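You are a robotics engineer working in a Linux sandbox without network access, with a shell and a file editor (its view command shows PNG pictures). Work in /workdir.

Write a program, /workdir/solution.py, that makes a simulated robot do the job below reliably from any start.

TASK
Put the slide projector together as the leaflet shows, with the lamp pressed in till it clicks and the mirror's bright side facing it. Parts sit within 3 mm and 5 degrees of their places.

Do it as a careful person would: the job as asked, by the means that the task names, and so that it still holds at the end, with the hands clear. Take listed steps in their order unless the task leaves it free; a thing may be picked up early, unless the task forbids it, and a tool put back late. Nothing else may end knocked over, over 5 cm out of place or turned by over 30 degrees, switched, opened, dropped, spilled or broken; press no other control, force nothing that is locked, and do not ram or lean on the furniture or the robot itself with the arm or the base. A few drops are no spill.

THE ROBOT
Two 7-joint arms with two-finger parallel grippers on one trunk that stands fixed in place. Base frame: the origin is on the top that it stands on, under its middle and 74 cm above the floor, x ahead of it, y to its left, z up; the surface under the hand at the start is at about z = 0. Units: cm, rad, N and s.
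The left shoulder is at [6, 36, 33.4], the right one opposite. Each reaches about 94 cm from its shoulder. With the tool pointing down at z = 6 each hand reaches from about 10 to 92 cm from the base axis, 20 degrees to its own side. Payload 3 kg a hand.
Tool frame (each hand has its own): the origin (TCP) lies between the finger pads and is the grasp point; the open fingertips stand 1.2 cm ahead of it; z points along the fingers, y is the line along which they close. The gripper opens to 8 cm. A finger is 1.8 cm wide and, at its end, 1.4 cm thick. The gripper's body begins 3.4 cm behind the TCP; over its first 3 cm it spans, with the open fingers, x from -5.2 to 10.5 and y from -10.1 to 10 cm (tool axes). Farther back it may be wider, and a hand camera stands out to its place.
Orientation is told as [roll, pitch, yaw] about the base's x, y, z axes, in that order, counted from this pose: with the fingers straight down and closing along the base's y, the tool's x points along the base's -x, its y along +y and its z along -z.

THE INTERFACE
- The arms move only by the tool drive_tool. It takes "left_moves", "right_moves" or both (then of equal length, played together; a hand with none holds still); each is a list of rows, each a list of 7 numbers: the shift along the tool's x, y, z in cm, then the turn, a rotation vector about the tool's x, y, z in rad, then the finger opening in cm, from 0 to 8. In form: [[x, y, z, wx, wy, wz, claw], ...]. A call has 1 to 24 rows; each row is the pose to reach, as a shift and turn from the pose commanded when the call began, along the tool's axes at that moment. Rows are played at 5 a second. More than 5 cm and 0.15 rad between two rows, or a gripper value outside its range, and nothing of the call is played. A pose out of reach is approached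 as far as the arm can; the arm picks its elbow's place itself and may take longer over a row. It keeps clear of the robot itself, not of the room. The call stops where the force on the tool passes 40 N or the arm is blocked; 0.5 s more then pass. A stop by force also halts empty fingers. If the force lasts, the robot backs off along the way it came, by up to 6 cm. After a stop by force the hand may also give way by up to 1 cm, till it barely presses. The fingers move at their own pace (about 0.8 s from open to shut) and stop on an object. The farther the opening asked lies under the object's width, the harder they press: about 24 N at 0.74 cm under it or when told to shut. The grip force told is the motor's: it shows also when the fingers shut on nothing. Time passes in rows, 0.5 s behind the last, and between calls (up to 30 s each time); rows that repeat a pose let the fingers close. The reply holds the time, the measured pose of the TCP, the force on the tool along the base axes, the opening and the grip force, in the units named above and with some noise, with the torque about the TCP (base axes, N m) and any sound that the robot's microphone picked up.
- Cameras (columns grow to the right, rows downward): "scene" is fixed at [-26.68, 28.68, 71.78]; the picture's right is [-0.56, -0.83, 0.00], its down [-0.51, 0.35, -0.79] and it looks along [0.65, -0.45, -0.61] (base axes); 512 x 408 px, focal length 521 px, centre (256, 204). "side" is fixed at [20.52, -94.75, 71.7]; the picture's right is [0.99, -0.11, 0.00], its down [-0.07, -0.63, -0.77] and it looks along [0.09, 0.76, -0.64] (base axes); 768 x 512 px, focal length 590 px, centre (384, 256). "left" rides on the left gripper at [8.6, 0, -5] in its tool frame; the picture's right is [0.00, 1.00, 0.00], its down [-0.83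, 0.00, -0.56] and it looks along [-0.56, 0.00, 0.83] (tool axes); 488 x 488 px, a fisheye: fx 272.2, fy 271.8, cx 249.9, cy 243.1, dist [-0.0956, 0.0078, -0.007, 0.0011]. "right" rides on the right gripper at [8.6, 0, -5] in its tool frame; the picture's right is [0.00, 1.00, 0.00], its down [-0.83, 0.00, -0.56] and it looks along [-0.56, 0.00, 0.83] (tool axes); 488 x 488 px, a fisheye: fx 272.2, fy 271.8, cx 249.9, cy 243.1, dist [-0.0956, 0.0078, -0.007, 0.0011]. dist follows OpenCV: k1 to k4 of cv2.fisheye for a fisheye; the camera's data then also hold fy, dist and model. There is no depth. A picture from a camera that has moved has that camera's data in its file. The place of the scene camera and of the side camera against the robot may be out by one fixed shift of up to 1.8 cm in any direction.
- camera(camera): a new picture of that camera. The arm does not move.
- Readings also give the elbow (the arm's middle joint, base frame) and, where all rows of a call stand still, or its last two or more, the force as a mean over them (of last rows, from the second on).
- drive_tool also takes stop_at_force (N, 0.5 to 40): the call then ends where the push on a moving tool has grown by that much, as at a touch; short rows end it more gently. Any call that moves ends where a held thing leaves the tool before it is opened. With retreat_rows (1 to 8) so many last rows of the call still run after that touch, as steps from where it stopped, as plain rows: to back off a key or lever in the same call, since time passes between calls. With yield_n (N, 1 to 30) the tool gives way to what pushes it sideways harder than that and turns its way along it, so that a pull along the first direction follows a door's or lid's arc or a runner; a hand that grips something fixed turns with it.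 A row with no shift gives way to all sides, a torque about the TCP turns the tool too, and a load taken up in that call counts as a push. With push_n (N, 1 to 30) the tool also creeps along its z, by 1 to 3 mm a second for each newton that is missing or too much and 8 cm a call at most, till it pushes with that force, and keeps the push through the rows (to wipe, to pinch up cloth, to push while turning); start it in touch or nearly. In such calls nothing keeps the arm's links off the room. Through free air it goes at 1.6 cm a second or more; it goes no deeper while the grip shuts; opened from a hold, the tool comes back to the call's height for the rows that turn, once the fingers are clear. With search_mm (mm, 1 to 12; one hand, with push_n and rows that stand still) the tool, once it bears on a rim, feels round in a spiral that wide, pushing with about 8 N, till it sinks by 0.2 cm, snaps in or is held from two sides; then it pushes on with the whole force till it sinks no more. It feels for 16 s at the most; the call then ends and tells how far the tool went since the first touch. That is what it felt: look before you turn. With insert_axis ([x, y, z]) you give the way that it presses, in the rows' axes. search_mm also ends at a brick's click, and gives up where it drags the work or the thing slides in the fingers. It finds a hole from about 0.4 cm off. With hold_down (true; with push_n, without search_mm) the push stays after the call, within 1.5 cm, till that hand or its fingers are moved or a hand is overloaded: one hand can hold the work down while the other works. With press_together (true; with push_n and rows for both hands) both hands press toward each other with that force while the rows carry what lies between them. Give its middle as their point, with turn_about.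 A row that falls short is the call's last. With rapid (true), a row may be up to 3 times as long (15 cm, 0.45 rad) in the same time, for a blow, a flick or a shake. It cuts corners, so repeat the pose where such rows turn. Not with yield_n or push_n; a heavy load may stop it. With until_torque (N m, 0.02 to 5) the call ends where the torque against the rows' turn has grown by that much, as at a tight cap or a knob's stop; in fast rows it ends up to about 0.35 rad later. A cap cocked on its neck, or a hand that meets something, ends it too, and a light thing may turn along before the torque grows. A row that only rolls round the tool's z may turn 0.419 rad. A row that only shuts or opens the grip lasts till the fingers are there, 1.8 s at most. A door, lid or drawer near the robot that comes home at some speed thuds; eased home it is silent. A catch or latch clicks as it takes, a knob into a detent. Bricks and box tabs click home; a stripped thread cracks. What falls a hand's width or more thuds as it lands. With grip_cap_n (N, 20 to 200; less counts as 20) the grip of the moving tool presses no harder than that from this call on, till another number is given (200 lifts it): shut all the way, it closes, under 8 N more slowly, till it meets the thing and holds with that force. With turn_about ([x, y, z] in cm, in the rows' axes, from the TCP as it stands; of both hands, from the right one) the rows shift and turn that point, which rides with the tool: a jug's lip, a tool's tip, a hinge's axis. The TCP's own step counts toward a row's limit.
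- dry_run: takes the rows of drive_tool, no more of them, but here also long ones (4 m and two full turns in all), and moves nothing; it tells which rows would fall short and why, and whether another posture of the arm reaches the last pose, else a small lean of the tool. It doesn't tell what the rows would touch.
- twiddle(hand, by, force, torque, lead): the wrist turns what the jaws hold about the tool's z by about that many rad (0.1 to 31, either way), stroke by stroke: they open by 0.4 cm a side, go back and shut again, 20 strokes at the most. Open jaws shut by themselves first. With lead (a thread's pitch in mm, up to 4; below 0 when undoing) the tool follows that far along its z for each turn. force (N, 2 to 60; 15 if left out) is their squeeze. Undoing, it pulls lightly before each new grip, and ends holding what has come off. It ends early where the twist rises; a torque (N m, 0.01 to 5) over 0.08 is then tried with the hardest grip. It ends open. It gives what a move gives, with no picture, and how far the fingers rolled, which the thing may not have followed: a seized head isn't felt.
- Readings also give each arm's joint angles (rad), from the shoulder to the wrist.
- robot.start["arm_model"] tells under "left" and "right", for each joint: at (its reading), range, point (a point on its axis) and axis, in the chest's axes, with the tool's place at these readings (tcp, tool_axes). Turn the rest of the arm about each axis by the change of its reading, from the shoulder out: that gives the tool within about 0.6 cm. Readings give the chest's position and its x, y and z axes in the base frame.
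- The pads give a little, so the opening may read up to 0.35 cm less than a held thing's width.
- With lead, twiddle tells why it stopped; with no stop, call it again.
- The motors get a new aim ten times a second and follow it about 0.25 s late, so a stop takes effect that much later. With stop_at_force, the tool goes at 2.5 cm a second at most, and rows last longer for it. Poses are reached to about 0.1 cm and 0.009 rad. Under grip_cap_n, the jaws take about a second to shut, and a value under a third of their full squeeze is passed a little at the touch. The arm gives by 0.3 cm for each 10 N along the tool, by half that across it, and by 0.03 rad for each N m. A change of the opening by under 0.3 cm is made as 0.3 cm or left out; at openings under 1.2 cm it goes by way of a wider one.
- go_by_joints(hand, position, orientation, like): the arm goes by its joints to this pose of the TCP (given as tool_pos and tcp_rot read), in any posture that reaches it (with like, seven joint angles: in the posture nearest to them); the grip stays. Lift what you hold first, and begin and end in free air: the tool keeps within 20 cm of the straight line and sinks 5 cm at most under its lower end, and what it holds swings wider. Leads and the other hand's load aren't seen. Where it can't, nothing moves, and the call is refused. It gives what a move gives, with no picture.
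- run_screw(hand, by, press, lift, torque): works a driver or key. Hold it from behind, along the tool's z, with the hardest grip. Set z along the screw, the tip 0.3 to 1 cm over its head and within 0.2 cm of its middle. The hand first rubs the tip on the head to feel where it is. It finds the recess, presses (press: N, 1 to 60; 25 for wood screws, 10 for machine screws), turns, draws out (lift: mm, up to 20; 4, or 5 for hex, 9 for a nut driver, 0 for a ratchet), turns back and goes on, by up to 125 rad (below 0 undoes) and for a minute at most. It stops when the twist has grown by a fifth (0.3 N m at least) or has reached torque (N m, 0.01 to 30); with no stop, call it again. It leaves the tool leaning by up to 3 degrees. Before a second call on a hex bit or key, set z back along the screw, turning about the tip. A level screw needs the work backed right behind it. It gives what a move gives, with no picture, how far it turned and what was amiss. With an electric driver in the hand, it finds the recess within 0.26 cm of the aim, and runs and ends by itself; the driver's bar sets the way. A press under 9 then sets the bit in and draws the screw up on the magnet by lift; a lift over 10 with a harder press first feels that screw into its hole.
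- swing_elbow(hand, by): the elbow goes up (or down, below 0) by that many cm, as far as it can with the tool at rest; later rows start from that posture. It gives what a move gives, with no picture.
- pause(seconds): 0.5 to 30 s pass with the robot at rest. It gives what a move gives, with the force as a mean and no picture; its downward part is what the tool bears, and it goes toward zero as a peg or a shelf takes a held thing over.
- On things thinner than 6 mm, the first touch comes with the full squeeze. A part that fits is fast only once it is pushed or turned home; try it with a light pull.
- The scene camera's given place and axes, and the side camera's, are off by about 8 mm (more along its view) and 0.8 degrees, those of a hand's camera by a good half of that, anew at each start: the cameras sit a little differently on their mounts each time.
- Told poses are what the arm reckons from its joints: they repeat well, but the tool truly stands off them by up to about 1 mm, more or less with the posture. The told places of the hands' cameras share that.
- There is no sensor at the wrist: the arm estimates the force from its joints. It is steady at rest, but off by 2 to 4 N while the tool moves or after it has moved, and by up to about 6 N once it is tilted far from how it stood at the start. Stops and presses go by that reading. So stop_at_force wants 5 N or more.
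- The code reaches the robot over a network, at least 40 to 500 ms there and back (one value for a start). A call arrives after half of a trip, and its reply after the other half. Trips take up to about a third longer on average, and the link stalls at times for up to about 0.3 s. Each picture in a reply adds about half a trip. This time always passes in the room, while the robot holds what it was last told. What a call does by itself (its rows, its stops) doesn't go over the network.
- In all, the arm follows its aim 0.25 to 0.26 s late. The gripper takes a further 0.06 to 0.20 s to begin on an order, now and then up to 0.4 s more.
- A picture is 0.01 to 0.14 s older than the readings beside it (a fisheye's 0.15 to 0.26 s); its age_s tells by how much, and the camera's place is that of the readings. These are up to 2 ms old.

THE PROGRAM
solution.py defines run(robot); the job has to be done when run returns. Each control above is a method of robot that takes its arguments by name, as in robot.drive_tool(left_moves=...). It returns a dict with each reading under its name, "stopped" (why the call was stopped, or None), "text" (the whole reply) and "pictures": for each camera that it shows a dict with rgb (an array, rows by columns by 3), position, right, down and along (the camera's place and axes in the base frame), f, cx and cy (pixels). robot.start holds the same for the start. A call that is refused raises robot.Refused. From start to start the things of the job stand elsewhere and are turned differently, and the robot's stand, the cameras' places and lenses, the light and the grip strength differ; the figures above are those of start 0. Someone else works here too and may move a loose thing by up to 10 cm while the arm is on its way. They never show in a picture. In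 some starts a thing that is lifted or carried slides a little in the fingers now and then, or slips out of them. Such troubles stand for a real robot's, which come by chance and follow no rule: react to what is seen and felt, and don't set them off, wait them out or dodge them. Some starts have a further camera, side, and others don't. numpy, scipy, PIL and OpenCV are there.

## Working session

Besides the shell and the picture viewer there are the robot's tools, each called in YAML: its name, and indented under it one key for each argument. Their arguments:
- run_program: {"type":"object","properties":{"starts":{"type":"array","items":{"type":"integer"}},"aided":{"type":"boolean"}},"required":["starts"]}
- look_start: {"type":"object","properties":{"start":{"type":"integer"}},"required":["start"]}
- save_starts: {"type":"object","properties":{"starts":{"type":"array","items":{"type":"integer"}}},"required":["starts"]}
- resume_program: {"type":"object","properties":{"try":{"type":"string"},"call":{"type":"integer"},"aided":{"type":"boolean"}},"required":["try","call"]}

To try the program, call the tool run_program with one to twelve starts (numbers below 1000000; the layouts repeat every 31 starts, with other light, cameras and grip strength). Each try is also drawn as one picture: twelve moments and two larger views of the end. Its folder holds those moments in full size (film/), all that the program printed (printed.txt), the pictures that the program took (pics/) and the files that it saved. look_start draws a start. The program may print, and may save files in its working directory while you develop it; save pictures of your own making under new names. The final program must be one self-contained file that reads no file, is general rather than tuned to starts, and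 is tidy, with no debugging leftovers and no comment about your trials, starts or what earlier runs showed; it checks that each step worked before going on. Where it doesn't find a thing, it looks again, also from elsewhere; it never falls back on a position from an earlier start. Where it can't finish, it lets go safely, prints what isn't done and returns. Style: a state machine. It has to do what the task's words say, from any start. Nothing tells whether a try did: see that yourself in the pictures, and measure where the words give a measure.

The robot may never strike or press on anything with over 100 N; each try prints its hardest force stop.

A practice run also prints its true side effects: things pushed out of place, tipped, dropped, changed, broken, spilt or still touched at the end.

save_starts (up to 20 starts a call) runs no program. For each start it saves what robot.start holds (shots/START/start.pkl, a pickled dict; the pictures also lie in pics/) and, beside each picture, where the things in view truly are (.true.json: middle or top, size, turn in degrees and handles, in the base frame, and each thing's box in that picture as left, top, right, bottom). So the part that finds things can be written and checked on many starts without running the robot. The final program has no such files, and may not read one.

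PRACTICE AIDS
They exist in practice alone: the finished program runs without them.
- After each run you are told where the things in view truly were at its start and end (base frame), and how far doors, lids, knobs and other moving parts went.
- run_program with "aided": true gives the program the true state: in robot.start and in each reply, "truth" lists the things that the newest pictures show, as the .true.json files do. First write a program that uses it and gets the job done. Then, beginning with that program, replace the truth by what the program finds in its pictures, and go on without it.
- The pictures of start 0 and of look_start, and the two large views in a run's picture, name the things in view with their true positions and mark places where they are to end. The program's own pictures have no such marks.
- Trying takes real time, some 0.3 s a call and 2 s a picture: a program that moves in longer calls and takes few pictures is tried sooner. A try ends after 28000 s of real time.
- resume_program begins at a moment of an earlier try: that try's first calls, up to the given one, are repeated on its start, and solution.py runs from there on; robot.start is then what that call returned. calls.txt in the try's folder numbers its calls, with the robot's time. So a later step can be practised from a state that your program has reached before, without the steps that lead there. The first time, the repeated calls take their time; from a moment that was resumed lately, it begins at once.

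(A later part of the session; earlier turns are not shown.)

View /workdir/view/m_scene0.png

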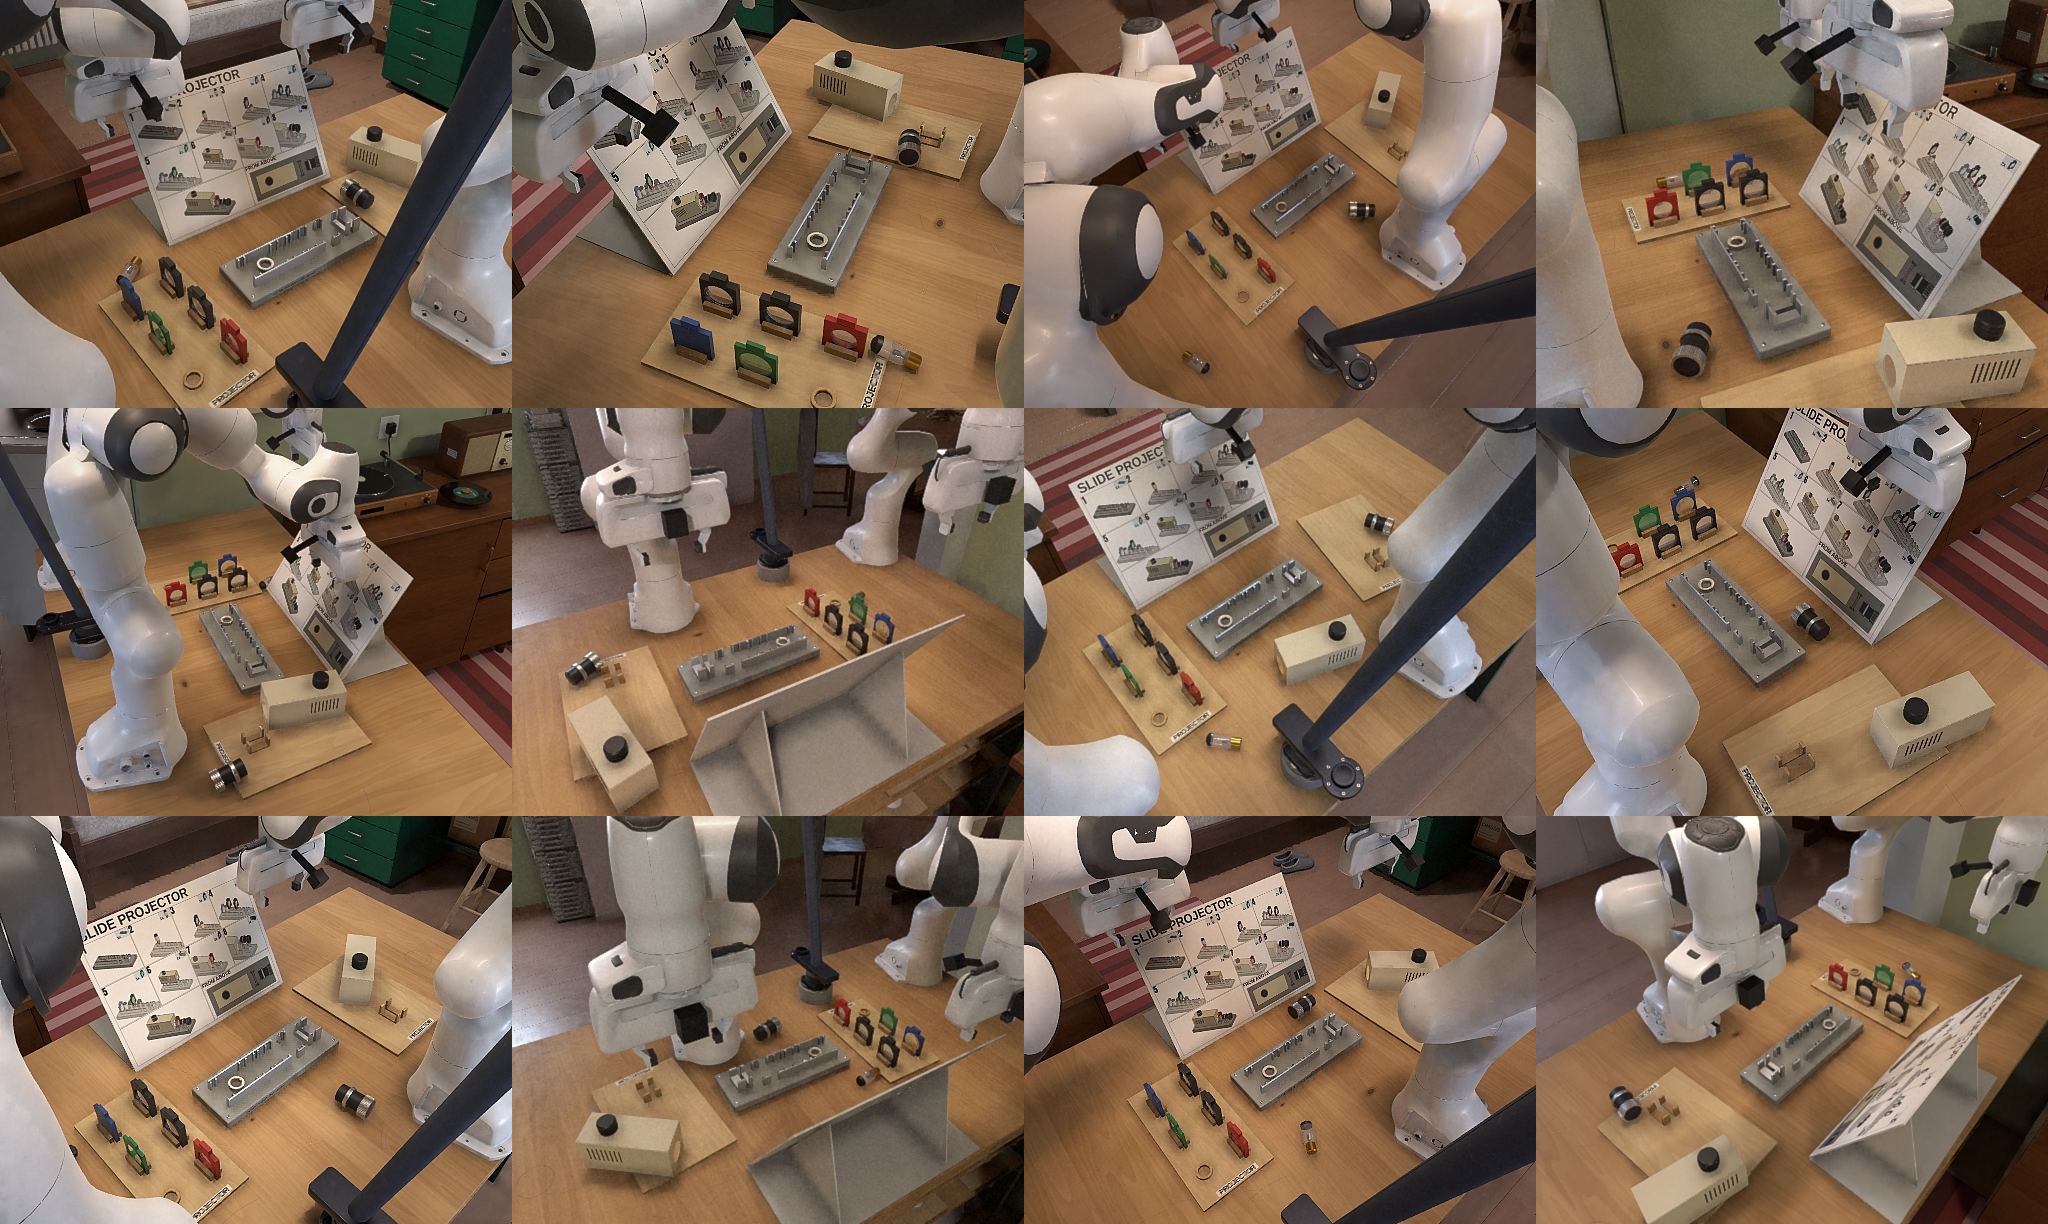

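```bash
cd /workdir; cat > ls_true.py <<'E'
import json,glob,pickle,sys
odd=set()
for s in range(40):
    th={}
    d=pickle.load(open(f'shots/{s}/start.pkl','rb'))
    for f in sorted(glob.glob(f'shots/{s}/pics/*.true.json')):
        for t in json.load(open(f))['things']:
            if 'size' not in t: odd.add(str(t)); continue
            th[(t['name'],tuple(t['centre']))]=t
    g=lambda n:[(t['centre'],int(t['yaw']),t['tilt']) for k,t in th.items() if k[0]==n]
    f=lambda n:' '.join('%5.1f %5.1f %3.1f y%4d t%2d'%(*c,y,t) for c,y,t in g(n)) or ' '*25
    f2=lambda n:' '.join('%5.1f %5.1f y%4d'%(*c[:2],y) for c,y,t in g(n)) or ' '*17
    print('%2d'%s,'S' if 'side' in d['pictures'] else '-','bed',f2('projector bed'),'|gb',f2('projector glass board'),'|hb',f2('projector hood board'),'|lf',f2('projector leaflet'),'|lamp',f('projector lamp'),'|bar',f('lens barrel'),'|hood',f('lamp hood'))
print(list(odd)[:5])
for s in range(40):
    d=pickle.load(open(f'shots/{s}/start.pkl','rb'))
    p=d['pictures']
    print(s,d['left_tool_pos'],d['left_tcp_rot'],d['right_tool_pos'],p['scene']['position'],p['left']['f'],p['left']['cx'],p['left']['cy'],p['left']['rgb'].shape,p['right']['f'], p['left'].get('model'))
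E
python3 ls_true.py 14
```

```text
 0 S bed  28.7 -20.0 y -90 |gb  25.9   7.7 y -85 |hb  28.6 -47.5 y -91 |lf  55.5 -21.5 y -91 |lamp  43.3   9.4 1.3 y-129 t90 |bar  34.7 -40.3 2.9 y   0 t 1 |hood  39.7 -53.9 5.8 y-161 t 0
 1 S bed  33.7 -15.0 y -90 |gb  32.9  13.2 y -88 |hb  31.2 -44.2 y -92 |lf  60.4 -14.3 y -92 |lamp  17.5   7.2 2.0 y-176 t72 |bar  26.9 -36.5 2.9 y 102 t 1 |hood  42.0 -50.5 5.8 y 169 t 0
 2 S bed  33.7 -25.0 y -90 |gb  31.2   2.8 y -88 |hb                   |lf  60.0 -26.9 y -90 |lamp  17.0  23.6 1.3 y -72 t90 |bar  19.2 -32.3 2.1 y  46 t 1 |hood  41.4 -65.9 5.8 y -60 t 0
 3 S bed  33.7 -25.0 y -90 |gb  33.7   2.5 y -90 |hb  33.4 -53.8 y -93 |lf  61.6 -23.2 y -90 |lamp  30.1  13.4 1.3 y 101 t90 |bar  20.4 -35.9 2.1 y-121 t 1 |hood  49.3 -53.9 5.8 y 168 t 5
 4 S bed  33.7 -15.0 y -90 |gb                   |hb  32.6 -44.7 y -86 |lf  60.2 -15.0 y -90 |lamp  52.1   7.9 1.3 y -69 t90 |bar  17.2 -50.8 2.7 y-177 t10 |hood  38.5 -40.4 5.9 y 171 t 0
 5 S bed  33.7 -25.0 y -90 |gb  33.0   2.2 y -88 |hb  31.2 -54.0 y -91 |lf  61.2 -25.0 y -90 |lamp  25.6  12.0 1.6 y 128 t97 |bar  20.5 -58.4 2.9 y 119 t 1 |hood  46.5 -57.2 5.8 y-168 t 5
 6 S bed  33.7 -15.0 y -90 |gb  33.7  12.5 y -90 |hb                   |lf  60.2 -15.0 y -90 |lamp  13.0   9.6 1.3 y -48 t90 |bar  33.0 -53.7 2.9 y-156 t 1 |hood  15.2 -16.6 5.1 y  71 t 0
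 7 S bed  33.7 -15.0 y -90 |gb  33.7  12.5 y -90 |hb  31.5 -47.0 y -97 |lf  60.1 -14.8 y -91 |lamp  48.3  25.2 1.3 y 100 t90 |bar  44.2 -25.7 2.1 y  90 t 1 |hood  44.9 -54.0 5.8 y -15 t 0
 8 S bed  33.7 -15.0 y -90 |gb  33.1  12.5 y -88 |hb  33.5 -47.0 y -88 |lf  61.0 -15.7 y -90 |lamp  42.7  26.4 1.3 y 171 t90 |bar  16.1 -20.7 2.1 y-172 t 1 |hood  39.6 -49.6 5.9 y -54 t 0
 9 S bed                   |gb  23.7   2.5 y -90 |hb  21.9 -54.6 y -84 |lf  51.3 -23.1 y -90 |lamp  35.0  -9.1 1.3 y  20 t90 |bar   9.3 -21.5 2.2 y 104 t59 |hood  29.7 -61.9 5.8 y  54 t 0
10 S bed  33.7 -25.0 y -90 |gb  33.7   2.5 y -90 |hb  33.1 -56.8 y -85 |lf  60.2 -25.0 y -90 |lamp  17.5 -13.3 1.3 y  59 t90 |bar  45.2 -35.9 2.1 y  96 t 1 |hood  36.7 -63.2 5.8 y  50 t 0
11 S bed  33.7 -25.0 y -90 |gb  33.7   2.5 y -90 |hb  31.0 -57.1 y -87 |lf  60.7 -23.4 y -88 |lamp  36.1  17.2 1.3 y  64 t90 |bar  17.6 -61.4 2.9 y  -6 t 1 |hood  42.2 -63.7 5.8 y-102 t 0
12 S bed  33.7 -15.0 y -90 |gb  33.7  12.5 y -90 |hb  32.4 -46.6 y -80 |lf  60.8 -15.0 y -90 |lamp  43.4  22.5 1.7 y  53 t78 |bar  23.2 -38.9 2.9 y 170 t 1 |hood  45.5 -47.8 5.8 y 177 t 0
13 S bed  33.7 -20.0 y -90 |gb  33.0   8.2 y -88 |hb  31.6 -52.4 y -90 |lf  60.1 -20.5 y -89 |lamp  44.7   8.6 2.1 y -26 t90 |bar  27.1 -46.7 2.9 y -31 t 1 |hood  44.6 -50.2 5.8 y 171 t 0
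14 S bed  33.7 -20.0 y -90 |gb  31.3   8.2 y -96 |hb  33.3 -49.7 y -92 |lf  60.8 -21.8 y -88 |lamp  46.3 -12.9 1.3 y-160 t90 |bar  19.1 -28.3 2.1 y  96 t 1 |hood  27.1 -47.5 5.9 y  71 t 0
15 S bed  23.7 -25.0 y -90 |gb  23.7   2.5 y -90 |hb  23.4 -54.7 y -87 |lf  51.2 -23.8 y -89 |lamp  33.2  -9.5 1.3 y -67 t90 |bar  34.9 -28.7 2.1 y-166 t 1 |hood  30.5 -60.8 5.8 y -69 t 0
16 S bed  33.7 -15.0 y -90 |gb  33.7  12.5 y -90 |hb  33.4 -45.5 y -87 |lf  60.2 -15.0 y -90 |lamp  19.3   1.2 1.3 y -67 t90 |bar  21.4 -21.9 2.1 y -84 t 1 |hood  45.4 -51.2 5.8 y -50 t 0
17 S bed  33.7 -15.0 y -90 |gb                   |hb  31.7 -47.3 y -85 |lf  61.1 -17.9 y -92 |lamp  38.1  25.3 1.3 y   5 t90 |bar  45.1 -28.9 2.1 y-162 t 1 |hood  18.0 -19.1 5.1 y  96 t 0
18 S bed  33.7 -15.0 y -90 |gb                   |hb  32.1 -44.5 y -87 |lf  60.2 -15.4 y -88 |lamp  30.3   5.7 2.1 y 175 t90 |bar  19.5 -28.8 2.1 y-167 t 1 |hood  35.2 -49.4 5.8 y 105 t 0
19 S bed  33.7 -15.0 y -90 |gb  32.3  12.2 y -96 |hb  30.9 -47.3 y -96 |lf  59.9 -12.5 y -91 |lamp  46.6  -7.2 1.3 y   5 t90 |bar  27.0 -54.0 2.9 y -52 t 1 |hood  36.9 -48.0 5.9 y -96 t 0
20 S bed  33.7 -25.0 y -90 |gb  32.2   2.7 y -96 |hb  33.5 -53.0 y -87 |lf  61.3 -26.6 y -89 |lamp  15.6  17.4 1.3 y -70 t90 |bar  18.7 -18.0 2.1 y  28 t 1 |hood  32.3 -64.2 5.7 y   4 t12
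21 S bed  33.7 -15.0 y -90 |gb  33.7  12.5 y -90 |hb  31.7 -46.8 y-100 |lf  60.2 -15.6 y -90 |lamp  20.8 -14.6 1.3 y-160 t90 |bar  44.6 -44.1 2.9 y  60 t 1 |hood  41.5 -56.1 5.8 y-175 t 0
22 S bed  33.7 -20.0 y -90 |gb  31.6   8.4 y-100 |hb  31.4 -52.1 y -96 |lf  60.8 -19.1 y -92 |lamp  24.2  -9.5 1.3 y-122 t90 |bar  19.3 -44.9 2.9 y  70 t 1 |hood  41.2 -51.2 5.8 y-174 t 0
23 S bed  33.7 -15.0 y -90 |gb  33.7  12.5 y -90 |hb  31.9 -43.9 y -87 |lf  60.4 -16.2 y -89 |lamp  42.2 -10.2 1.3 y 114 t90 |bar  20.2 -25.2 2.1 y  19 t 1 |hood  46.3 -47.0 5.8 y -14 t 0
24 S bed  33.7 -15.0 y -90 |gb  32.4  12.9 y -95 |hb  33.5 -43.3 y -89 |lf  60.2 -15.0 y -90 |lamp  23.4  14.0 2.1 y -24 t90 |bar  23.8 -48.6 2.9 y -99 t 1 |hood  45.0 -44.5 5.8 y-157 t 0
25 S bed  33.7 -25.0 y -90 |gb  31.9   2.2 y -92 |hb  30.9 -55.4 y -81 |lf  60.8 -26.1 y -88 |lamp  18.4  14.9 1.3 y 126 t90 |bar  16.7 -47.4 2.6 y -68 t15 |hood  42.2 -58.5 5.8 y -76 t 0
26 S bed  33.7 -25.0 y -90 |gb  33.0   2.9 y -93 |hb  32.4 -52.7 y -90 |lf  61.6 -24.4 y -90 |lamp  19.4  10.7 2.1 y-134 t90 |bar  23.3 -44.9 2.9 y -10 t 1 |hood  23.0 -62.2 5.7 y-169 t 6
27 S bed  33.7 -25.0 y -90 |gb  32.1   2.9 y -93 |hb  31.2 -56.0 y-101 |lf  60.2 -25.0 y -90 |lamp  46.2 -21.1 1.3 y  -2 t90 |bar  17.6 -44.7 2.7 y 122 t10 |hood  20.9 -61.0 5.8 y  -7 t 0
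28 S bed  33.7 -15.0 y -90 |gb  32.2  13.1 y -89 |hb  33.1 -43.6 y -85 |lf  60.5 -16.4 y -90 |lamp  43.6  -9.1 1.3 y -15 t90 |bar  23.7 -52.5 2.9 y 105 t 1 |hood  42.8 -45.1 5.8 y   1 t 0
29 S bed  33.7 -15.0 y -90 |gb                   |hb  31.8 -47.0 y -94 |lf  60.9 -17.7 y -91 |lamp  40.6  23.6 1.4 y 159 t84 |bar  16.6 -24.3 2.1 y -51 t 1 |hood  39.4 -56.0 5.8 y -64 t 0
30 S bed  33.7 -20.0 y -90 |gb  32.1   8.2 y -97 |hb  32.0 -50.9 y -88 |lf  60.6 -22.7 y -88 |lamp  32.5  -3.0 1.3 y -89 t90 |bar  23.6 -42.9 2.9 y 132 t 1 |hood  38.3 -52.9 5.9 y-132 t 0
31 S bed  28.7 -20.0 y -90 |gb                   |hb  28.6 -47.5 y -91 |lf  55.5 -21.5 y -91 |lamp  43.3   9.4 1.3 y-129 t90 |bar  34.7 -40.3 2.9 y   0 t 1 |hood  39.7 -53.9 5.8 y-161 t 0
32 S bed  33.7 -15.0 y -90 |gb  32.9  13.2 y -88 |hb  31.2 -44.2 y -92 |lf  60.4 -14.3 y -92 |lamp  17.5   7.2 2.0 y-176 t72 |bar  26.9 -36.5 2.9 y 102 t 1 |hood  42.0 -50.5 5.8 y 169 t 0
33 S bed  33.7 -25.0 y -90 |gb                   |hb                   |lf  60.1 -26.9 y -90 |lamp  17.0  23.6 1.3 y -72 t90 |bar  19.2 -32.3 2.1 y  46 t 1 |hood  41.4 -65.9 5.8 y -60 t 0
34 S bed  33.7 -25.0 y -90 |gb  33.7   2.5 y -90 |hb  33.4 -53.8 y -93 |lf  61.6 -23.2 y -90 |lamp  30.1  13.4 1.3 y 101 t90 |bar  20.4 -35.9 2.1 y-121 t 1 |hood  49.3 -53.9 5.8 y 168 t 5
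35 S bed                   |gb  33.7  12.5 y -90 |hb  32.6 -44.7 y -86 |lf  60.2 -15.0 y -90 |lamp  52.1   7.9 1.3 y -69 t90 |bar  17.2 -50.8 2.7 y-177 t10 |hood  38.5 -40.4 5.9 y 171 t 0
36 S bed  33.7 -25.0 y -90 |gb  33.0   2.2 y -88 |hb  31.1 -54.0 y -91 |lf  61.2 -25.0 y -90 |lamp  25.6  12.0 1.6 y 127 t97 |bar  20.5 -58.4 2.9 y 119 t 1 |hood  46.5 -57.2 5.8 y-168 t 5
37 S bed  33.7 -15.0 y -90 |gb  33.7  12.5 y -90 |hb                   |lf  60.2 -15.0 y -90 |lamp  13.0   9.6 1.3 y -48 t90 |bar  33.0 -53.7 2.9 y-156 t 1 |hood  15.2 -16.6 5.1 y  71 t 0
38 S bed  33.7 -15.0 y -90 |gb  33.7  12.5 y -90 |hb  31.5 -47.0 y -97 |lf  60.1 -14.8 y -91 |lamp  48.3  25.2 1.3 y 100 t90 |bar  44.2 -25.7 2.1 y  90 t 1 |hood  44.9 -54.0 5.8 y -15 t 0
39 S bed  33.7 -15.0 y -90 |gb  33.1  12.5 y -88 |hb  33.5 -47.0 y -88 |lf  61.0 -15.7 y -90 |lamp  42.7  26.4 1.3 y 170 t90 |bar  16.1 -20.7 2.1 y-172 t 1 |hood  39.6 -49.6 5.9 y -54 t 0
["{'name': 'record player platter', 'centre': [98.5, 36.0, 12.7], 'moves': 'turns', 'axis': [0.0, 0.0, -1.0], 'pivot': [98.5, 36.0, 12.1], 'now': -0.0, 'shut_open': [0.0, 360.0], 'box': [347, 35, 374, 61]}", "{'name': 'record player platter', 'centre': [98.5, 36.0, 12.7], 'moves': 'turns', 'axis': [0.0, 0.0, -1.0], 'pivot': [98.5, 36.0, 12.1], 'now': -0.0, 'shut_open': [0.0, 360.0], 'box': [448, 356, 476, 373]}", "{'name': 'record player platter', 'centre': [98.5, 26.0, 12.7], 'moves': 'turns', 'axis': [0.0, 0.0, -1.0], 'pivot': [98.5, 26.0, 12.1], 'now': -0.0, 'shut_open': [0.0, 360.0]}", "{'name': 'record player platter', 'centre': [98.5, 36.0, 12.7], 'moves': 'turns', 'axis': [0.0, 0.0, -1.0], 'pivot': [98.5, 36.0, 12.1], 'now': -0.0, 'shut_open': [0.0, 360.0], 'box': [431, 335, 477, 383]}", "{'name': 'record player platter', 'centre': [98.5, 36.0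, 12.7], 'moves': 'turns', 'axis': [0.0, 0.0, -1.0], 'pivot': [98.5, 36.0, 12.1], 'now': -0.0, 'shut_open': [0.0, 360.0], 'box': [452, 327, 499, 368]}"]
0 [51.95, 0.51, 26.25] [0.0, 0.0, 0.0] [45.87, -38.0, 31.69] [-26.68  28.68  71.78] 272.2 249.9 243.1 (488, 488, 3) 272.2 fisheye
1 [54.47, 12.7, 26.29] [0.0, 0.002, 0.002] [50.67, -24.01, 33.48] [15.84 51.99 64.7 ] 272.2 249.9 243.1 (488, 488, 3) 272.2 fisheye
2 [52.85, -2.49, 25.55] [0.0, 0.0, 0.0] [69.45, -35.99, 25.51] [-9.64 19.97 94.21] 272.2 249.9 243.1 (488, 488, 3) 272.2 fisheye
3 [55.27, -1.39, 24.85] [0.0, 0.0, 0.0] [43.8, -39.24, 33.38] [  9.94 -92.54  58.26] 272.2 249.9 243.1 (488, 488, 3) 272.2 fisheye
4 [66.21, 18.06, 31.61] [0.0, 0.0, 0.0] [50.29, -25.56, 25.61] [  -5.89 -114.78   91.8 ] 272.2 249.9 243.1 (488, 488, 3) 272.2 fisheye
5 [55.57, 6.54, 35.67] [0.0, -0.002, 0.0] [36.66, -39.36, 33.09] [ 96.28 -54.49  61.24] 272.2 249.9 243.1 (488, 488, 3) 272.2 fisheye
6 [52.07, 26.54, 26.76] [0.0, 0.0, -0.002] [48.27, -18.19, 31.77] [-21.7   26.03  94.81] 272.2 249.9 243.1 (488, 488, 3) 272.2 fisheye
7 [63.18, 9.69, 31.53] [0.0, 0.0, 0.0] [55.32, -30.95, 28.87] [  0.26 -76.84  81.89] 272.2 249.9 243.1 (488, 488, 3) 272.2 fisheye
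8 [61.06, 17.99, 33.38] [0.0, 0.0, 0.0] [48.44, -31.51, 28.36] [-15.44  35.02  80.67] 272.2 249.9 243.1 (488, 488, 3) 272.2 fisheye
9 [55.58, -6.43, 29.74] [0.0, 0.0, 0.0] [43.57, -52.69, 35.66] [ 86.32 -62.72  71.54] 272.2 249.9 243.1 (488, 488, 3) 272.2 fisheye
10 [55.75, -4.91, 33.15] [0.0, 0.0, 0.0] [43.48, -53.7, 32.33] [-10.81  17.34  78.76] 272.2 249.9 243.1 (488, 488, 3) 272.2 fisheye
11 [55.82, 4.47, 31.81] [0.0, 0.0, 0.0] [36.69, -46.01, 29.03] [ 77.49 -79.53  76.38] 272.2 249.9 243.1 (488, 488, 3) 272.2 fisheye
12 [63.21, 24.1, 29.59] [0.0, -0.002, 0.0] [55.47, -36.67, 30.14] [-8.22 -1.91 87.13] 272.2 249.9 243.1 (488, 488, 3) 272.2 fisheye
13 [55.47, 7.59, 31.45] [0.0, 0.0, 0.0] [48.33, -36.64, 25.88] [-8.96 17.43 84.76] 272.2 249.9 243.1 (488, 488, 3) 272.2 fisheye
14 [56.41, 11.33, 26.64] [0.0, 0.0, -0.001] [42.75, -33.64, 25.79] [-13.06  26.38  80.09] 272.2 249.9 243.1 (488, 488, 3) 272.2 fisheye
15 [55.74, -4.88, 28.48] [0.0, 0.0, -0.002] [41.13, -46.63, 35.7] [-11.97  15.81  83.8 ] 272.2 249.9 243.1 (488, 488, 3) 272.2 fisheye
16 [55.09, 12.6, 28.64] [0.0, -0.002, -0.002] [46.73, -30.74, 28.79] [-12.67  16.27  86.63] 272.2 249.9 243.1 (488, 488, 3) 272.2 fisheye
17 [60.7, 30.23, 34.38] [0.0, 0.0, 0.0] [58.27, -28.3, 27.3] [ 10.35 -74.75  71.11] 272.2 249.9 243.1 (488, 488, 3) 272.2 fisheye
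18 [61.77, 22.67, 35.29] [0.0, -0.002, -0.002] [45.7, -32.28, 30.38] [ -4.47 -82.53  81.05] 272.2 249.9 243.1 (488, 488, 3) 272.2 fisheye
19 [54.53, 14.08, 27.45] [0.0, 0.0, -0.004] [51.58, -36.06, 27.65] [ 16.68 -96.83  61.49] 272.2 249.9 243.1 (488, 488, 3) 272.2 fisheye
20 [64.85, 2.9, 27.47] [0.0, 0.0, 0.0] [41.3, -51.64, 33.64] [-5.12 27.83 85.05] 272.2 249.9 243.1 (488, 488, 3) 272.2 fisheye
21 [63.68, 19.01, 25.83] [0.0, 0.0, 0.0] [59.87, -31.73, 27.55] [  0.14 -86.73  77.26] 272.2 249.9 243.1 (488, 488, 3) 272.2 fisheye
22 [59.53, 5.66, 25.86] [0.002, 0.0, 0.0] [47.21, -28.55, 29.04] [-8.93 -3.58 87.05] 272.2 249.9 243.1 (488, 488, 3) 272.2 fisheye
23 [52.36, 19.77, 28.55] [0.0, 0.0, 0.0] [59.38, -28.86, 32.18] [ 7.85 53.82 63.75] 272.2 249.9 243.1 (488, 488, 3) 272.2 fisheye
24 [48.76, 20.55, 32.74] [-0.002, -0.007, 0.002] [52.06, -29.16, 28.02] [ 74.32 -47.21  84.83] 272.2 249.9 243.1 (488, 488, 3) 272.2 fisheye
25 [55.82, 4.4, 33.08] [0.0, 0.0, 0.0] [35.36, -43.8, 33.32] [ 66.93 -76.14  78.39] 272.2 249.9 243.1 (488, 488, 3) 272.2 fisheye
26 [48.23, -4.88, 26.52] [0.0, 0.0, 0.0] [43.94, -50.8, 33.35] [   7.3  -101.34   60.18] 272.2 249.9 243.1 (488, 488, 3) 272.2 fisheye
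27 [57.09, -5.45, 28.63] [0.0, 0.0, 0.0] [37.07, -40.73, 29.82] [  97.01 -107.4    81.52] 272.2 249.9 243.1 (488, 488, 3) 272.2 fisheye
28 [61.48, 13.88, 34.06] [0.0, -0.005, -0.007] [51.4, -22.0, 27.06] [ 17.33 -88.85  75.44] 272.2 249.9 243.1 (488, 488, 3) 272.2 fisheye
29 [66.21, 12.82, 35.52] [0.0, 0.0, -0.004] [58.97, -30.03, 26.67] [-8.62 -3.08 87.11] 272.2 249.9 243.1 (488, 488, 3) 272.2 fisheye
30 [55.66, 6.48, 35.24] [0.0, 0.0, 0.0] [48.77, -31.26, 33.58] [-14.14  20.7   81.88] 272.2 249.9 243.1 (488, 488, 3) 272.2 fisheye
31 [59.42, 1.71, 35.2] [0.002, 0.0, 0.0] [42.05, -33.62, 31.13] [  8.31 -80.15  82.64] 272.2 249.9 243.1 (488, 488, 3) 272.2 fisheye
32 [58.72, 14.02, 32.94] [0.0, 0.0, 0.0] [58.96, -28.36, 26.27] [  3.78 -87.07  68.93] 272.2 249.9 243.1 (488, 488, 3) 272.2 fisheye
33 [62.91, -3.64, 32.0] [0.0, 0.0, -0.002] [69.45, -36.01, 24.08] [  62.29 -103.11   68.44] 272.2 249.9 243.1 (488, 488, 3) 272.2 fisheye
34 [55.46, 7.42, 29.0] [0.002, 0.002, -0.002] [42.64, -39.97, 29.93] [  3.48 -82.53  69.69] 272.2 249.9 243.1 (488, 488, 3) 272.2 fisheye
35 [61.06, 19.43, 33.91] [0.0, 0.0, 0.0] [56.75, -36.54, 34.71] [  5.64 -87.46  72.58] 272.2 249.9 243.1 (488, 488, 3) 272.2 fisheye
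36 [48.42, -3.41, 35.1] [0.0, -0.002, -0.002] [45.62, -50.76, 35.37] [  -5.42 -114.87   89.43] 272.2 249.9 243.1 (488, 488, 3) 272.2 fisheye
37 [50.19, 19.37, 29.89] [-0.002, -0.002, 0.0] [55.88, -23.14, 33.93] [ 19.48 -95.01  69.08] 272.2 249.9 243.1 (488, 488, 3) 272.2 fisheye
38 [64.29, 13.32, 30.18] [0.0, 0.0, 0.0] [46.43, -24.79, 31.36] [  1.3  -85.37  72.19] 272.2 249.9 243.1 (488, 488, 3) 272.2 fisheye
39 [50.73, 16.8, 29.62] [0.0, 0.0, -0.002] [58.01, -29.15, 31.47] [  9.93 -88.59  69.62] 272.2 249.9 243.1 (488, 488, 3) 272.2 fisheye
```

```bash
cd /workdir; cat > base.py <<'E'
import numpy as np, pickle, math
from scipy.spatial.transform import Rotation as Rot
R0=np.diag([-1.,1.,-1.])
def rpy(r=0,p=0,y=0): return Rot.from_euler('xyz',[r,p,y]).as_matrix()@R0
class Arm:
    def __init__(s,robot,name):
        s.robot=robot; s.name=name; s.update(robot.start); s.claw=8.0
    def update(s,r):
        s.r=r
        s.p=np.array(r[s.name+'_tool_pos'],float); s.R=rpy(*r[s.name+'_tcp_rot'])
        s.f=np.array(r[s.name+'_wrist_force']); s.w=r[s.name+'_grip_width']; s.q=np.array(r[s.name+'_joint angles'])
    def rows(s,p,R,claw,step=4.0,astep=0.13,hold=0):
        d=s.R.T@(np.array(p)-s.p); w=Rot.from_matrix(s.R.T@R).as_rotvec()
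        n=max(1,int(math.ceil(max(np.linalg.norm(d)/step,np.linalg.norm(w)/astep))))
        rows=[[*(d*(i+1)/n),*(w*(i+1)/n),claw] for i in range(n)]
        return rows+[rows[-1]]*hold
    def move(s,p,R=None,claw=None,step=4.0,astep=0.13,hold=0,**kw):
        R=s.R if R is None else R
        if claw is not None: s.claw=claw
        while True:
            rows=s.rows(p,R,s.claw,step,astep,hold)
            r=s.robot.drive_tool(**{s.name+'_moves':[[float(x) for x in a] for a in rows[:24]]},**kw)
            s.update(r)
            if r['stopped']: print('STOP',r['stopped'])
            if len(rows)<=24 or r['stopped']: break
        e=np.array(p)-s.p
        print(s.name,'t',r['t'],'at',s.p,'err',e.round(2),'rot err',Rot.from_matrix(R@s.R.T).as_rotvec().round(3),'F',s.f,'w',s.w,'pics',list(r.get('pictures',{})))
        return r
LOG=[]
def shot(robot,cam,tag):
    r=robot.camera(camera=cam)
    pickle.dump(dict(r),open(f'{tag}.pkl','wb'))
    return r
E
cat > exp1.py <<'E'
def run(robot):
    L=Arm(robot,'left'); Rr=Arm(robot,'right')
    print(robot.start.keys())
    r=L.move([45,25,32],rpy())
    print(r['text']); print(r.keys())
    # leaflet
    k=0
    for y in (-35,-22,-9):
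        Rr.move([44,y,28],rpy(0,-0.45,0)); shot(robot,'right',f'leaf{k}');k+=1
    for y in (-9,-22,-35):
        Rr.move([44,y,15],rpy(0,-0.35,0)); shot(robot,'right',f'leaf{k}');k+=1
    k=0
    Rr.move([32,-35,15],rpy(0,0.3,0))
    for y in (-33,-26,-19,-12,-5):
        Rr.move([32,y,11],rpy(0,0.3,0)); r=shot(robot,'right',f'bed{k}');k+=1
    print(r['text'])
    for y in (-8,-16,-24,-32):
        Rr.move([28.7,y,12],rpy(0,0,1.57)); r=shot(robot,'right',f'bed{k}');k+=1
    Rr.move([35,-35,20],rpy(0,0,0))
    Rr.move([38,-42,18],rpy(0,0.2,0)); shot(robot,'right','bar0')
    Rr.move([42,-54,20],rpy(0,0.2,0)); shot(robot,'right','hood0')
    L.move([46,10,14],rpy(0,0,0)); shot(robot,'left','lamp0')
    L.move([35,8,15],rpy(0,0.3,0)); shot(robot,'left','gb0')
    L.move([30,4,14],rpy(0,0,-1.57)); shot(robot,'left','gb1')
    L.move([30,12,14],rpy(0,0,-1.57)); shot(robot,'left','gb2')
    L.move([30,10,14],rpy(0,0,0))
    L.move([32,10,14],rpy(0,0,1.57)); shot(robot,'left','gb3')
E
cat base.py exp1.py > solution.py
```

```text
(no output)
```

run_program:
  starts: [0]
  aided: true

```text
start 0: the program ran to its end; ended at 50 s after 48 calls; force stops 0; side effects: none; picture: runs/003_start0/film.png
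truly, at the start (base frame, cm): lamp mirror middle [34.5, 12.5, 4.3], turned -85.0 degrees; condenser lens middle [35.2, 4.6, 4.3], turned -85.0 degrees; heat filter middle [25.6, 11.7, 4.3], turned -85.0 degrees; condenser lens middle [26.3, 3.7, 4.3], turned -85.0 degrees; slide carrier middle [17.3, 2.9, 4.3], turned -85.0 degrees; lens barrel middle [34.7, -40.3, 2.9], turned 0.0 degrees; lamp hood middle [39.7, -53.9, 5.8], turned -161.0 degrees; projector lamp middle [43.3, 9.4, 1.3], turned -129.0 degrees; projector leaflet middle [55.5, -21.5, 13.3], turned -91.0 degrees; projector hood board middle [28.6, -47.5, 1.7], turned -91.0 degrees; projector glass board middle [25.9, 7.7, 1.1], turned -85.0 degrees; projector bed middle [28.7, -20.0, 2.9], turned -90.0 degrees
truly, at the end (base frame, cm): lamp mirror middle [34.5, 12.5, 4.3], turned -85.0 degrees; condenser lens middle [35.2, 4.6, 4.3], turned -85.0 degrees; heat filter middle [25.6, 11.7, 4.3], turned -85.0 degrees; condenser lens middle [26.3, 3.7, 4.3], turned -85.0 degrees; slide carrier middle [17.3, 2.9, 4.3], turned -85.0 degrees; lens barrel middle [34.7, -40.3, 2.9], turned 0.0 degrees; lamp hood middle [39.7, -53.9, 5.8], turned -161.0 degrees; projector lamp middle [43.3, 9.4, 1.3], turned -129.0 degrees; projector glass board middle [25.9, 7.7, 1.1], turned -85.0 degrees; projector hood board middle [28.6, -47.5, 1.7], turned -91.0 degrees; projector bed middle [28.7, -20.0, 2.9], turned -90.0 degrees; projector leaflet middle [55.5, -21.5, 13.3], turned -91.0 degrees
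right t 11.7 at [ 43.88 -34.89  15.12] err [ 0.12 -0.11 -0.12] rot err [ 0.005 -0.002 -0.002] F [0.3 0.4 0.1] w 8.01 pics []
right t 13.4 at [ 32.03 -34.94  15.06] err [-0.03 -0.06 -0.06] rot err [0.007 0.002 0.002] F [ 1.2 -0.6 -0.2] w 8.01 pics []
right t 14.3 at [ 32.06 -33.04  11.05] err [-0.06  0.04 -0.05] rot err [-0.003 -0.002  0.001] F [ 0.  -0.9  0.1] w 8.01 pics []
right t 15.3 at [ 31.89 -25.93  10.98] err [ 0.11 -0.07  0.02] rot err [-0.    -0.002  0.002] F [ 0.7 -0.6  0.3] w 8.01 pics []
right t 16.4 at [ 32.06 -19.04  11.01] err [-0.06  0.04 -0.01] rot err [0.    0.    0.002] F [ 0.8 -0.9 -0.2] w 8.01 pics []
right t 17.6 at [ 31.95 -12.04  11.03] err [ 0.05  0.04 -0.03] rot err [-0.001  0.     0.   ] F [ 0.8 -2.2 -0.2] w 8.01 pics []
right t 19.4 at [32.1 -5.  11. ] err [-0.1  0.   0. ] rot err [-0.004  0.     0.003] F [ 0.5 -1.3  1. ] w 8.01 pics []
taken
right t 22.7 at [28.72 -8.05 12.05] err [-0.02  0.05 -0.05] rot err [ 0.004  0.004 -0.008] F [ 0.4 -0.8  0.3] w 8.01 pics []
right t 23.8 at [ 28.68 -16.01  11.96] err [0.02 0.01 0.04] rot err [-0.005 -0.003  0.001] F [-0.6 -1.1 -1.4] w 8.01 pics []
right t 26.9 at [ 28.82 -23.93  12.07] err [-0.12 -0.07 -0.07] rot err [ 0.009 -0.005  0.001] F [ 0.2 -0.4 -0.7] w 8.01 pics []
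right t 27.8 at [ 28.81 -23.92  12.07] err [-0.11 -8.08 -0.07] rot err [ 0.007 -0.007  0.001] F [ 0.3 -0.3 -0.4] w 8.01 pics []
right t 30.8 at [ 32.26 -30.05  16.47] err [ 2.74 -4.95  3.53] rot err [ 0.     0.    -0.688] F [ 0.4 -1.4 -0.1] w 8.01 pics []
right t 33.0 at [ 37.92 -42.1   18.01] err [ 0.08  0.1  -0.01] rot err [-0.    -0.001  0.007] F [ 1.1 -0.7  0. ] w 8.01 pics []
right t 34.4 at [ 42.08 -54.07  19.98] err [-0.08  0.07  0.02] rot err [-0.005 -0.002 -0.008] F [-0.2 -1.5 -0.1] w 8.01 pics []
left t 37.0 at [46.01 10.2  14.02] err [-0.01 -0.2  -0.02] rot err [0. 0. 0.] F [-0.1  0.1  0.5] w 8.01 pics []
left t 38.3 at [34.95  7.98 15.05] err [ 0.05  0.02 -0.05] rot err [ 0.002  0.007 -0.004] F [ 0.3 -0.1  1.1] w 8.01 pics []
left t 41.5 at [30.    4.   13.92] err [0.   0.   0.08] rot err [-0.002 -0.007  0.008] F [-0.3  0.2 -0.3] w 8.01 pics []
left t 43.5 at [30.03 11.9  14.02] err [-0.03  0.1  -0.02] rot err [ 0.004  0.    -0.003] F [ 0.3 -0.3  1. ] w 8.01 pics []
left t 46.7 at [30.05 10.04 13.99] err [-0.05 -0.04  0.01] rot err [-0.002  0.002 -0.002] F [-0.4  0.2  1.5] w 8.01 pics []
left t 49.9 at [31.94 10.   14.  ] err [0.06 0.   0.  ] rot err [-0.002 -0.004 -0.001] F [-0.6 -0.5  0. ] w 8.01 pics []
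```

```bash
cd /workdir; ls runs/003_start0 runs/003_start0/*/ ; cat runs/003_start0/printed.txt | head -70; cat runs/003_start0/calls.txt | head -60
```

```text
runs/003_start0:
bar0.pkl
bed0.pkl
bed1.pkl
bed2.pkl
bed3.pkl
bed4.pkl
bed5.pkl
bed6.pkl
bed7.pkl
bed8.pkl
calls.txt
film
film.png
gb0.pkl
gb1.pkl
gb2.pkl
gb3.pkl
hood0.pkl
lamp0.pkl
leaf0.pkl
leaf1.pkl
leaf2.pkl
leaf3.pkl
leaf4.pkl
leaf5.pkl
pics
printed.txt
solution.py

runs/003_start0/film/:
00_0s.png
01_6s.png
02_12s.png
03_18s.png
04_23s.png
05_28s.png
06_28s.png
07_33s.png
08_38s.png
09_44s.png
10_50s.png
11_50s.png

runs/003_start0/pics/:
000_left.json
000_left.png
000_right.json
000_right.png
000_scene.json
000_scene.png
000_side.json
000_side.png
003_right.json
003_right.png
006_right.json
006_right.png
008_right.json
008_right.png
010_right.json
010_right.png
012_right.json
012_right.png
015_right.json
015_right.png
018_right.json
018_right.png
020_right.json
020_right.png
022_right.json
022_right.png
025_right.json
025_right.png
027_right.json
027_right.png
030_right.json
030_right.png
032_right.json
032_right.png
034_right.json
034_right.png
037_right.json
037_right.png
041_right.json
041_right.png
043_right.json
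043_right.png
045_left.json
045_left.png
048_left.json
048_left.png
050_left.json
050_left.png
053_left.json
053_left.png
057_left.json
057_left.png
dict_keys(['stopped', 'text', 't', 'left_tool_pos', 'left_tcp_rot', 'left_wrist_force', 'left_torque', 'left_grip_width', 'left_grip_force', 'left_joint angles', 'left_elbow', 'right_tool_pos', 'right_tcp_rot', 'right_wrist_force', 'right_torque', 'right_grip_width', 'right_grip_force', 'right_joint angles', 'right_elbow', 'chest position', 'chest axes', 'truth', 'pictures', 'arm_model'])
left t 2.8 at [45.02 24.9  32.  ] err [-0.02  0.1   0.  ] rot err [ 0.    -0.002  0.   ] F [-0.1 -0.5 -0.3] w 8.01 pics []
t: 2.8
left_tool_pos: [45.02, 24.9, 32.0]
left_tcp_rot: [0.0, 0.002, 0.0]
left_wrist_force: [-0.1, -0.5, -0.3]
left_torque: [0.01, 0.05, -0.09]
left_grip_width: 8.01
left_grip_force: 0.1
left_joint angles: [0.396, -0.421, -0.113, 2.534, -0.054, 1.026, 0.321]
left_elbow: [1.41, 38.99, 65.6]
right_tool_pos: [45.87, -38.03, 31.68]
right_tcp_rot: [-0.002, 0.002, 0.002]
right_wrist_force: [0.1, 0.3, -0.2]
right_torque: [0.02, 0.03, -0.01]
right_grip_width: 8.01
right_grip_force: 0.1
right_joint angles: [-0.077, -0.436, 0.026, 2.559, 0.01, 1.021, -0.059]
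right_elbow: [0.09, -35.31, 65.5]
left joints allow a turn about the tool's z of: [4.712, -1.92]
chest position: [0.01, 0.0, 33.4]
chest axes: [[1.0, 0.0, 0.0], [0.0, 1.0, 0.0], [0.0, 0.0, 1.0]]
dict_keys(['stopped', 'text', 't', 'left_tool_pos', 'left_tcp_rot', 'left_wrist_force', 'left_torque', 'left_grip_width', 'left_grip_force', 'left_joint angles', 'left_elbow', 'right_tool_pos', 'right_tcp_rot', 'right_wrist_force', 'right_torque', 'right_grip_width', 'right_grip_force', 'right_joint angles', 'right_elbow', "left joints allow a turn about the tool's z of", 'chest position', 'chest axes', 'truth', 'pictures'])
right t 4.1 at [ 44.01 -35.05  27.98] err [-0.01  0.05  0.02] rot err [-0.    -0.     0.002] F [-0.2 -1.   0.6] w 8.01 pics []
right t 5.6 at [ 43.96 -21.93  28.02] err [ 0.04 -0.07 -0.02] rot err [ 0.001 -0.003  0.004] F [ 0.9 -1.3 -0.7] w 8.01 pics []
right t 7.0 at [43.95 -9.03 28.03] err [ 0.05  0.03 -0.03] rot err [ 0.002 -0.003 -0.003] F [ 0.2 -1.6 -0.1] w 8.01 pics []
right t 8.7 at [44.08 -8.96 14.97] err [-0.08 -0.04  0.03] rot err [-0.005  0.009 -0.006] F [ 0.  -0.9  0.7] w 8.01 pics []
right t 10.1 at [ 43.97 -22.06  14.95] err [0.03 0.06 0.05] rot err [-0.005  0.001  0.   ] F [-0.3 -0.7 -0.7] w 8.01 pics []
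right t 11.7 at [ 43.88 -34.89  15.12] err [ 0.12 -0.11 -0.12] rot err [ 0.005 -0.002 -0.002] F [0.3 0.4 0.1] w 8.01 pics []
right t 13.4 at [ 32.03 -34.94  15.06] err [-0.03 -0.06 -0.06] rot err [0.007 0.002 0.002] F [ 1.2 -0.6 -0.2] w 8.01 pics []
right t 14.3 at [ 32.06 -33.04  11.05] err [-0.06  0.04 -0.05] rot err [-0.003 -0.002  0.001] F [ 0.  -0.9  0.1] w 8.01 pics []
right t 15.3 at [ 31.89 -25.93  10.98] err [ 0.11 -0.07  0.02] rot err [-0.    -0.002  0.002] F [ 0.7 -0.6  0.3] w 8.01 pics []
right t 16.4 at [ 32.06 -19.04  11.01] err [-0.06  0.04 -0.01] rot err [0.    0.    0.002] F [ 0.8 -0.9 -0.2] w 8.01 pics []
right t 17.6 at [ 31.95 -12.04  11.03] err [ 0.05  0.04 -0.03] rot err [-0.001  0.     0.   ] F [ 0.8 -2.2 -0.2] w 8.01 pics []
right t 19.4 at [32.1 -5.  11. ] err [-0.1  0.   0. ] rot err [-0.004  0.     0.003] F [ 0.5 -1.3  1. ] w 8.01 pics []
taken
right t 22.7 at [28.72 -8.05 12.05] err [-0.02  0.05 -0.05] rot err [ 0.004  0.004 -0.008] F [ 0.4 -0.8  0.3] w 8.01 pics []
right t 23.8 at [ 28.68 -16.01  11.96] err [0.02 0.01 0.04] rot err [-0.005 -0.003  0.001] F [-0.6 -1.1 -1.4] w 8.01 pics []
right t 26.9 at [ 28.82 -23.93  12.07] err [-0.12 -0.07 -0.07] rot err [ 0.009 -0.005  0.001] F [ 0.2 -0.4 -0.7] w 8.01 pics []
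right t 27.8 at [ 28.81 -23.92  12.07] err [-0.11 -8.08 -0.07] rot err [ 0.007 -0.007  0.001] F [ 0.3 -0.3 -0.4] w 8.01 pics []
right t 30.8 at [ 32.26 -30.05  16.47] err [ 2.74 -4.95  3.53] rot err [ 0.     0.    -0.688] F [ 0.4 -1.4 -0.1] w 8.01 pics []
right t 33.0 at [ 37.92 -42.1   18.01] err [ 0.08  0.1  -0.01] rot err [-0.    -0.001  0.007] F [ 1.1 -0.7  0. ] w 8.01 pics []
right t 34.4 at [ 42.08 -54.07  19.98] err [-0.08  0.07  0.02] rot err [-0.005 -0.002 -0.008] F [-0.2 -1.5 -0.1] w 8.01 pics []
left t 37.0 at [46.01 10.2  14.02] err [-0.01 -0.2  -0.02] rot err [0. 0. 0.] F [-0.1  0.1  0.5] w 8.01 pics []
left t 38.3 at [34.95  7.98 15.05] err [ 0.05  0.02 -0.05] rot err [ 0.002  0.007 -0.004] F [ 0.3 -0.1  1.1] w 8.01 pics []
left t 41.5 at [30.    4.   13.92] err [0.   0.   0.08] rot err [-0.002 -0.007  0.008] F [-0.3  0.2 -0.3] w 8.01 pics []
left t 43.5 at [30.03 11.9  14.02] err [-0.03  0.1  -0.02] rot err [ 0.004  0.    -0.003] F [ 0.3 -0.3  1. ] w 8.01 pics []
left t 46.7 at [30.05 10.04 13.99] err [-0.05 -0.04  0.01] rot err [-0.002  0.002 -0.002] F [-0.4  0.2  1.5] w 8.01 pics []
left t 49.9 at [31.94 10.   14.  ] err [0.06 0.   0.  ] rot err [-0.002 -0.004 -0.001] F [-0.6 -0.5  0. ] w 8.01 pics []
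1 2.8 s drive_tool
2 4.1 s drive_tool
3 4.2 s camera
4 5.6 s drive_tool
5 5.6 s camera
6 7.0 s drive_tool
7 7.0 s camera
8 8.7 s drive_tool
9 8.7 s camera
10 10.1 s drive_tool
11 10.2 s camera
12 11.7 s drive_tool
13 11.8 s camera
14 13.4 s drive_tool
15 14.3 s drive_tool
16 14.4 s camera
17 15.3 s drive_tool
18 15.4 s camera
19 16.4 s drive_tool
20 16.4 s camera
21 17.6 s drive_tool
22 17.6 s camera
23 19.4 s drive_tool
24 19.4 s camera
25 22.7 s drive_tool
26 22.8 s camera
27 23.8 s drive_tool
28 23.8 s camera
29 26.9 s drive_tool
30 27.0 s camera
31 27.8 s drive_tool
32 27.8 s camera
33 30.8 s drive_tool
34 33.0 s drive_tool
35 33.0 s camera
36 34.4 s drive_tool
37 34.5 s camera
38 37.0 s drive_tool
39 37.1 s camera
40 38.3 s drive_tool
41 38.3 s camera
42 41.5 s drive_tool
43 41.5 s camera
44 43.5 s drive_tool
45 43.5 s camera
46 46.7 s drive_tool
47 49.9 s drive_tool
48 50.0 s camera
```

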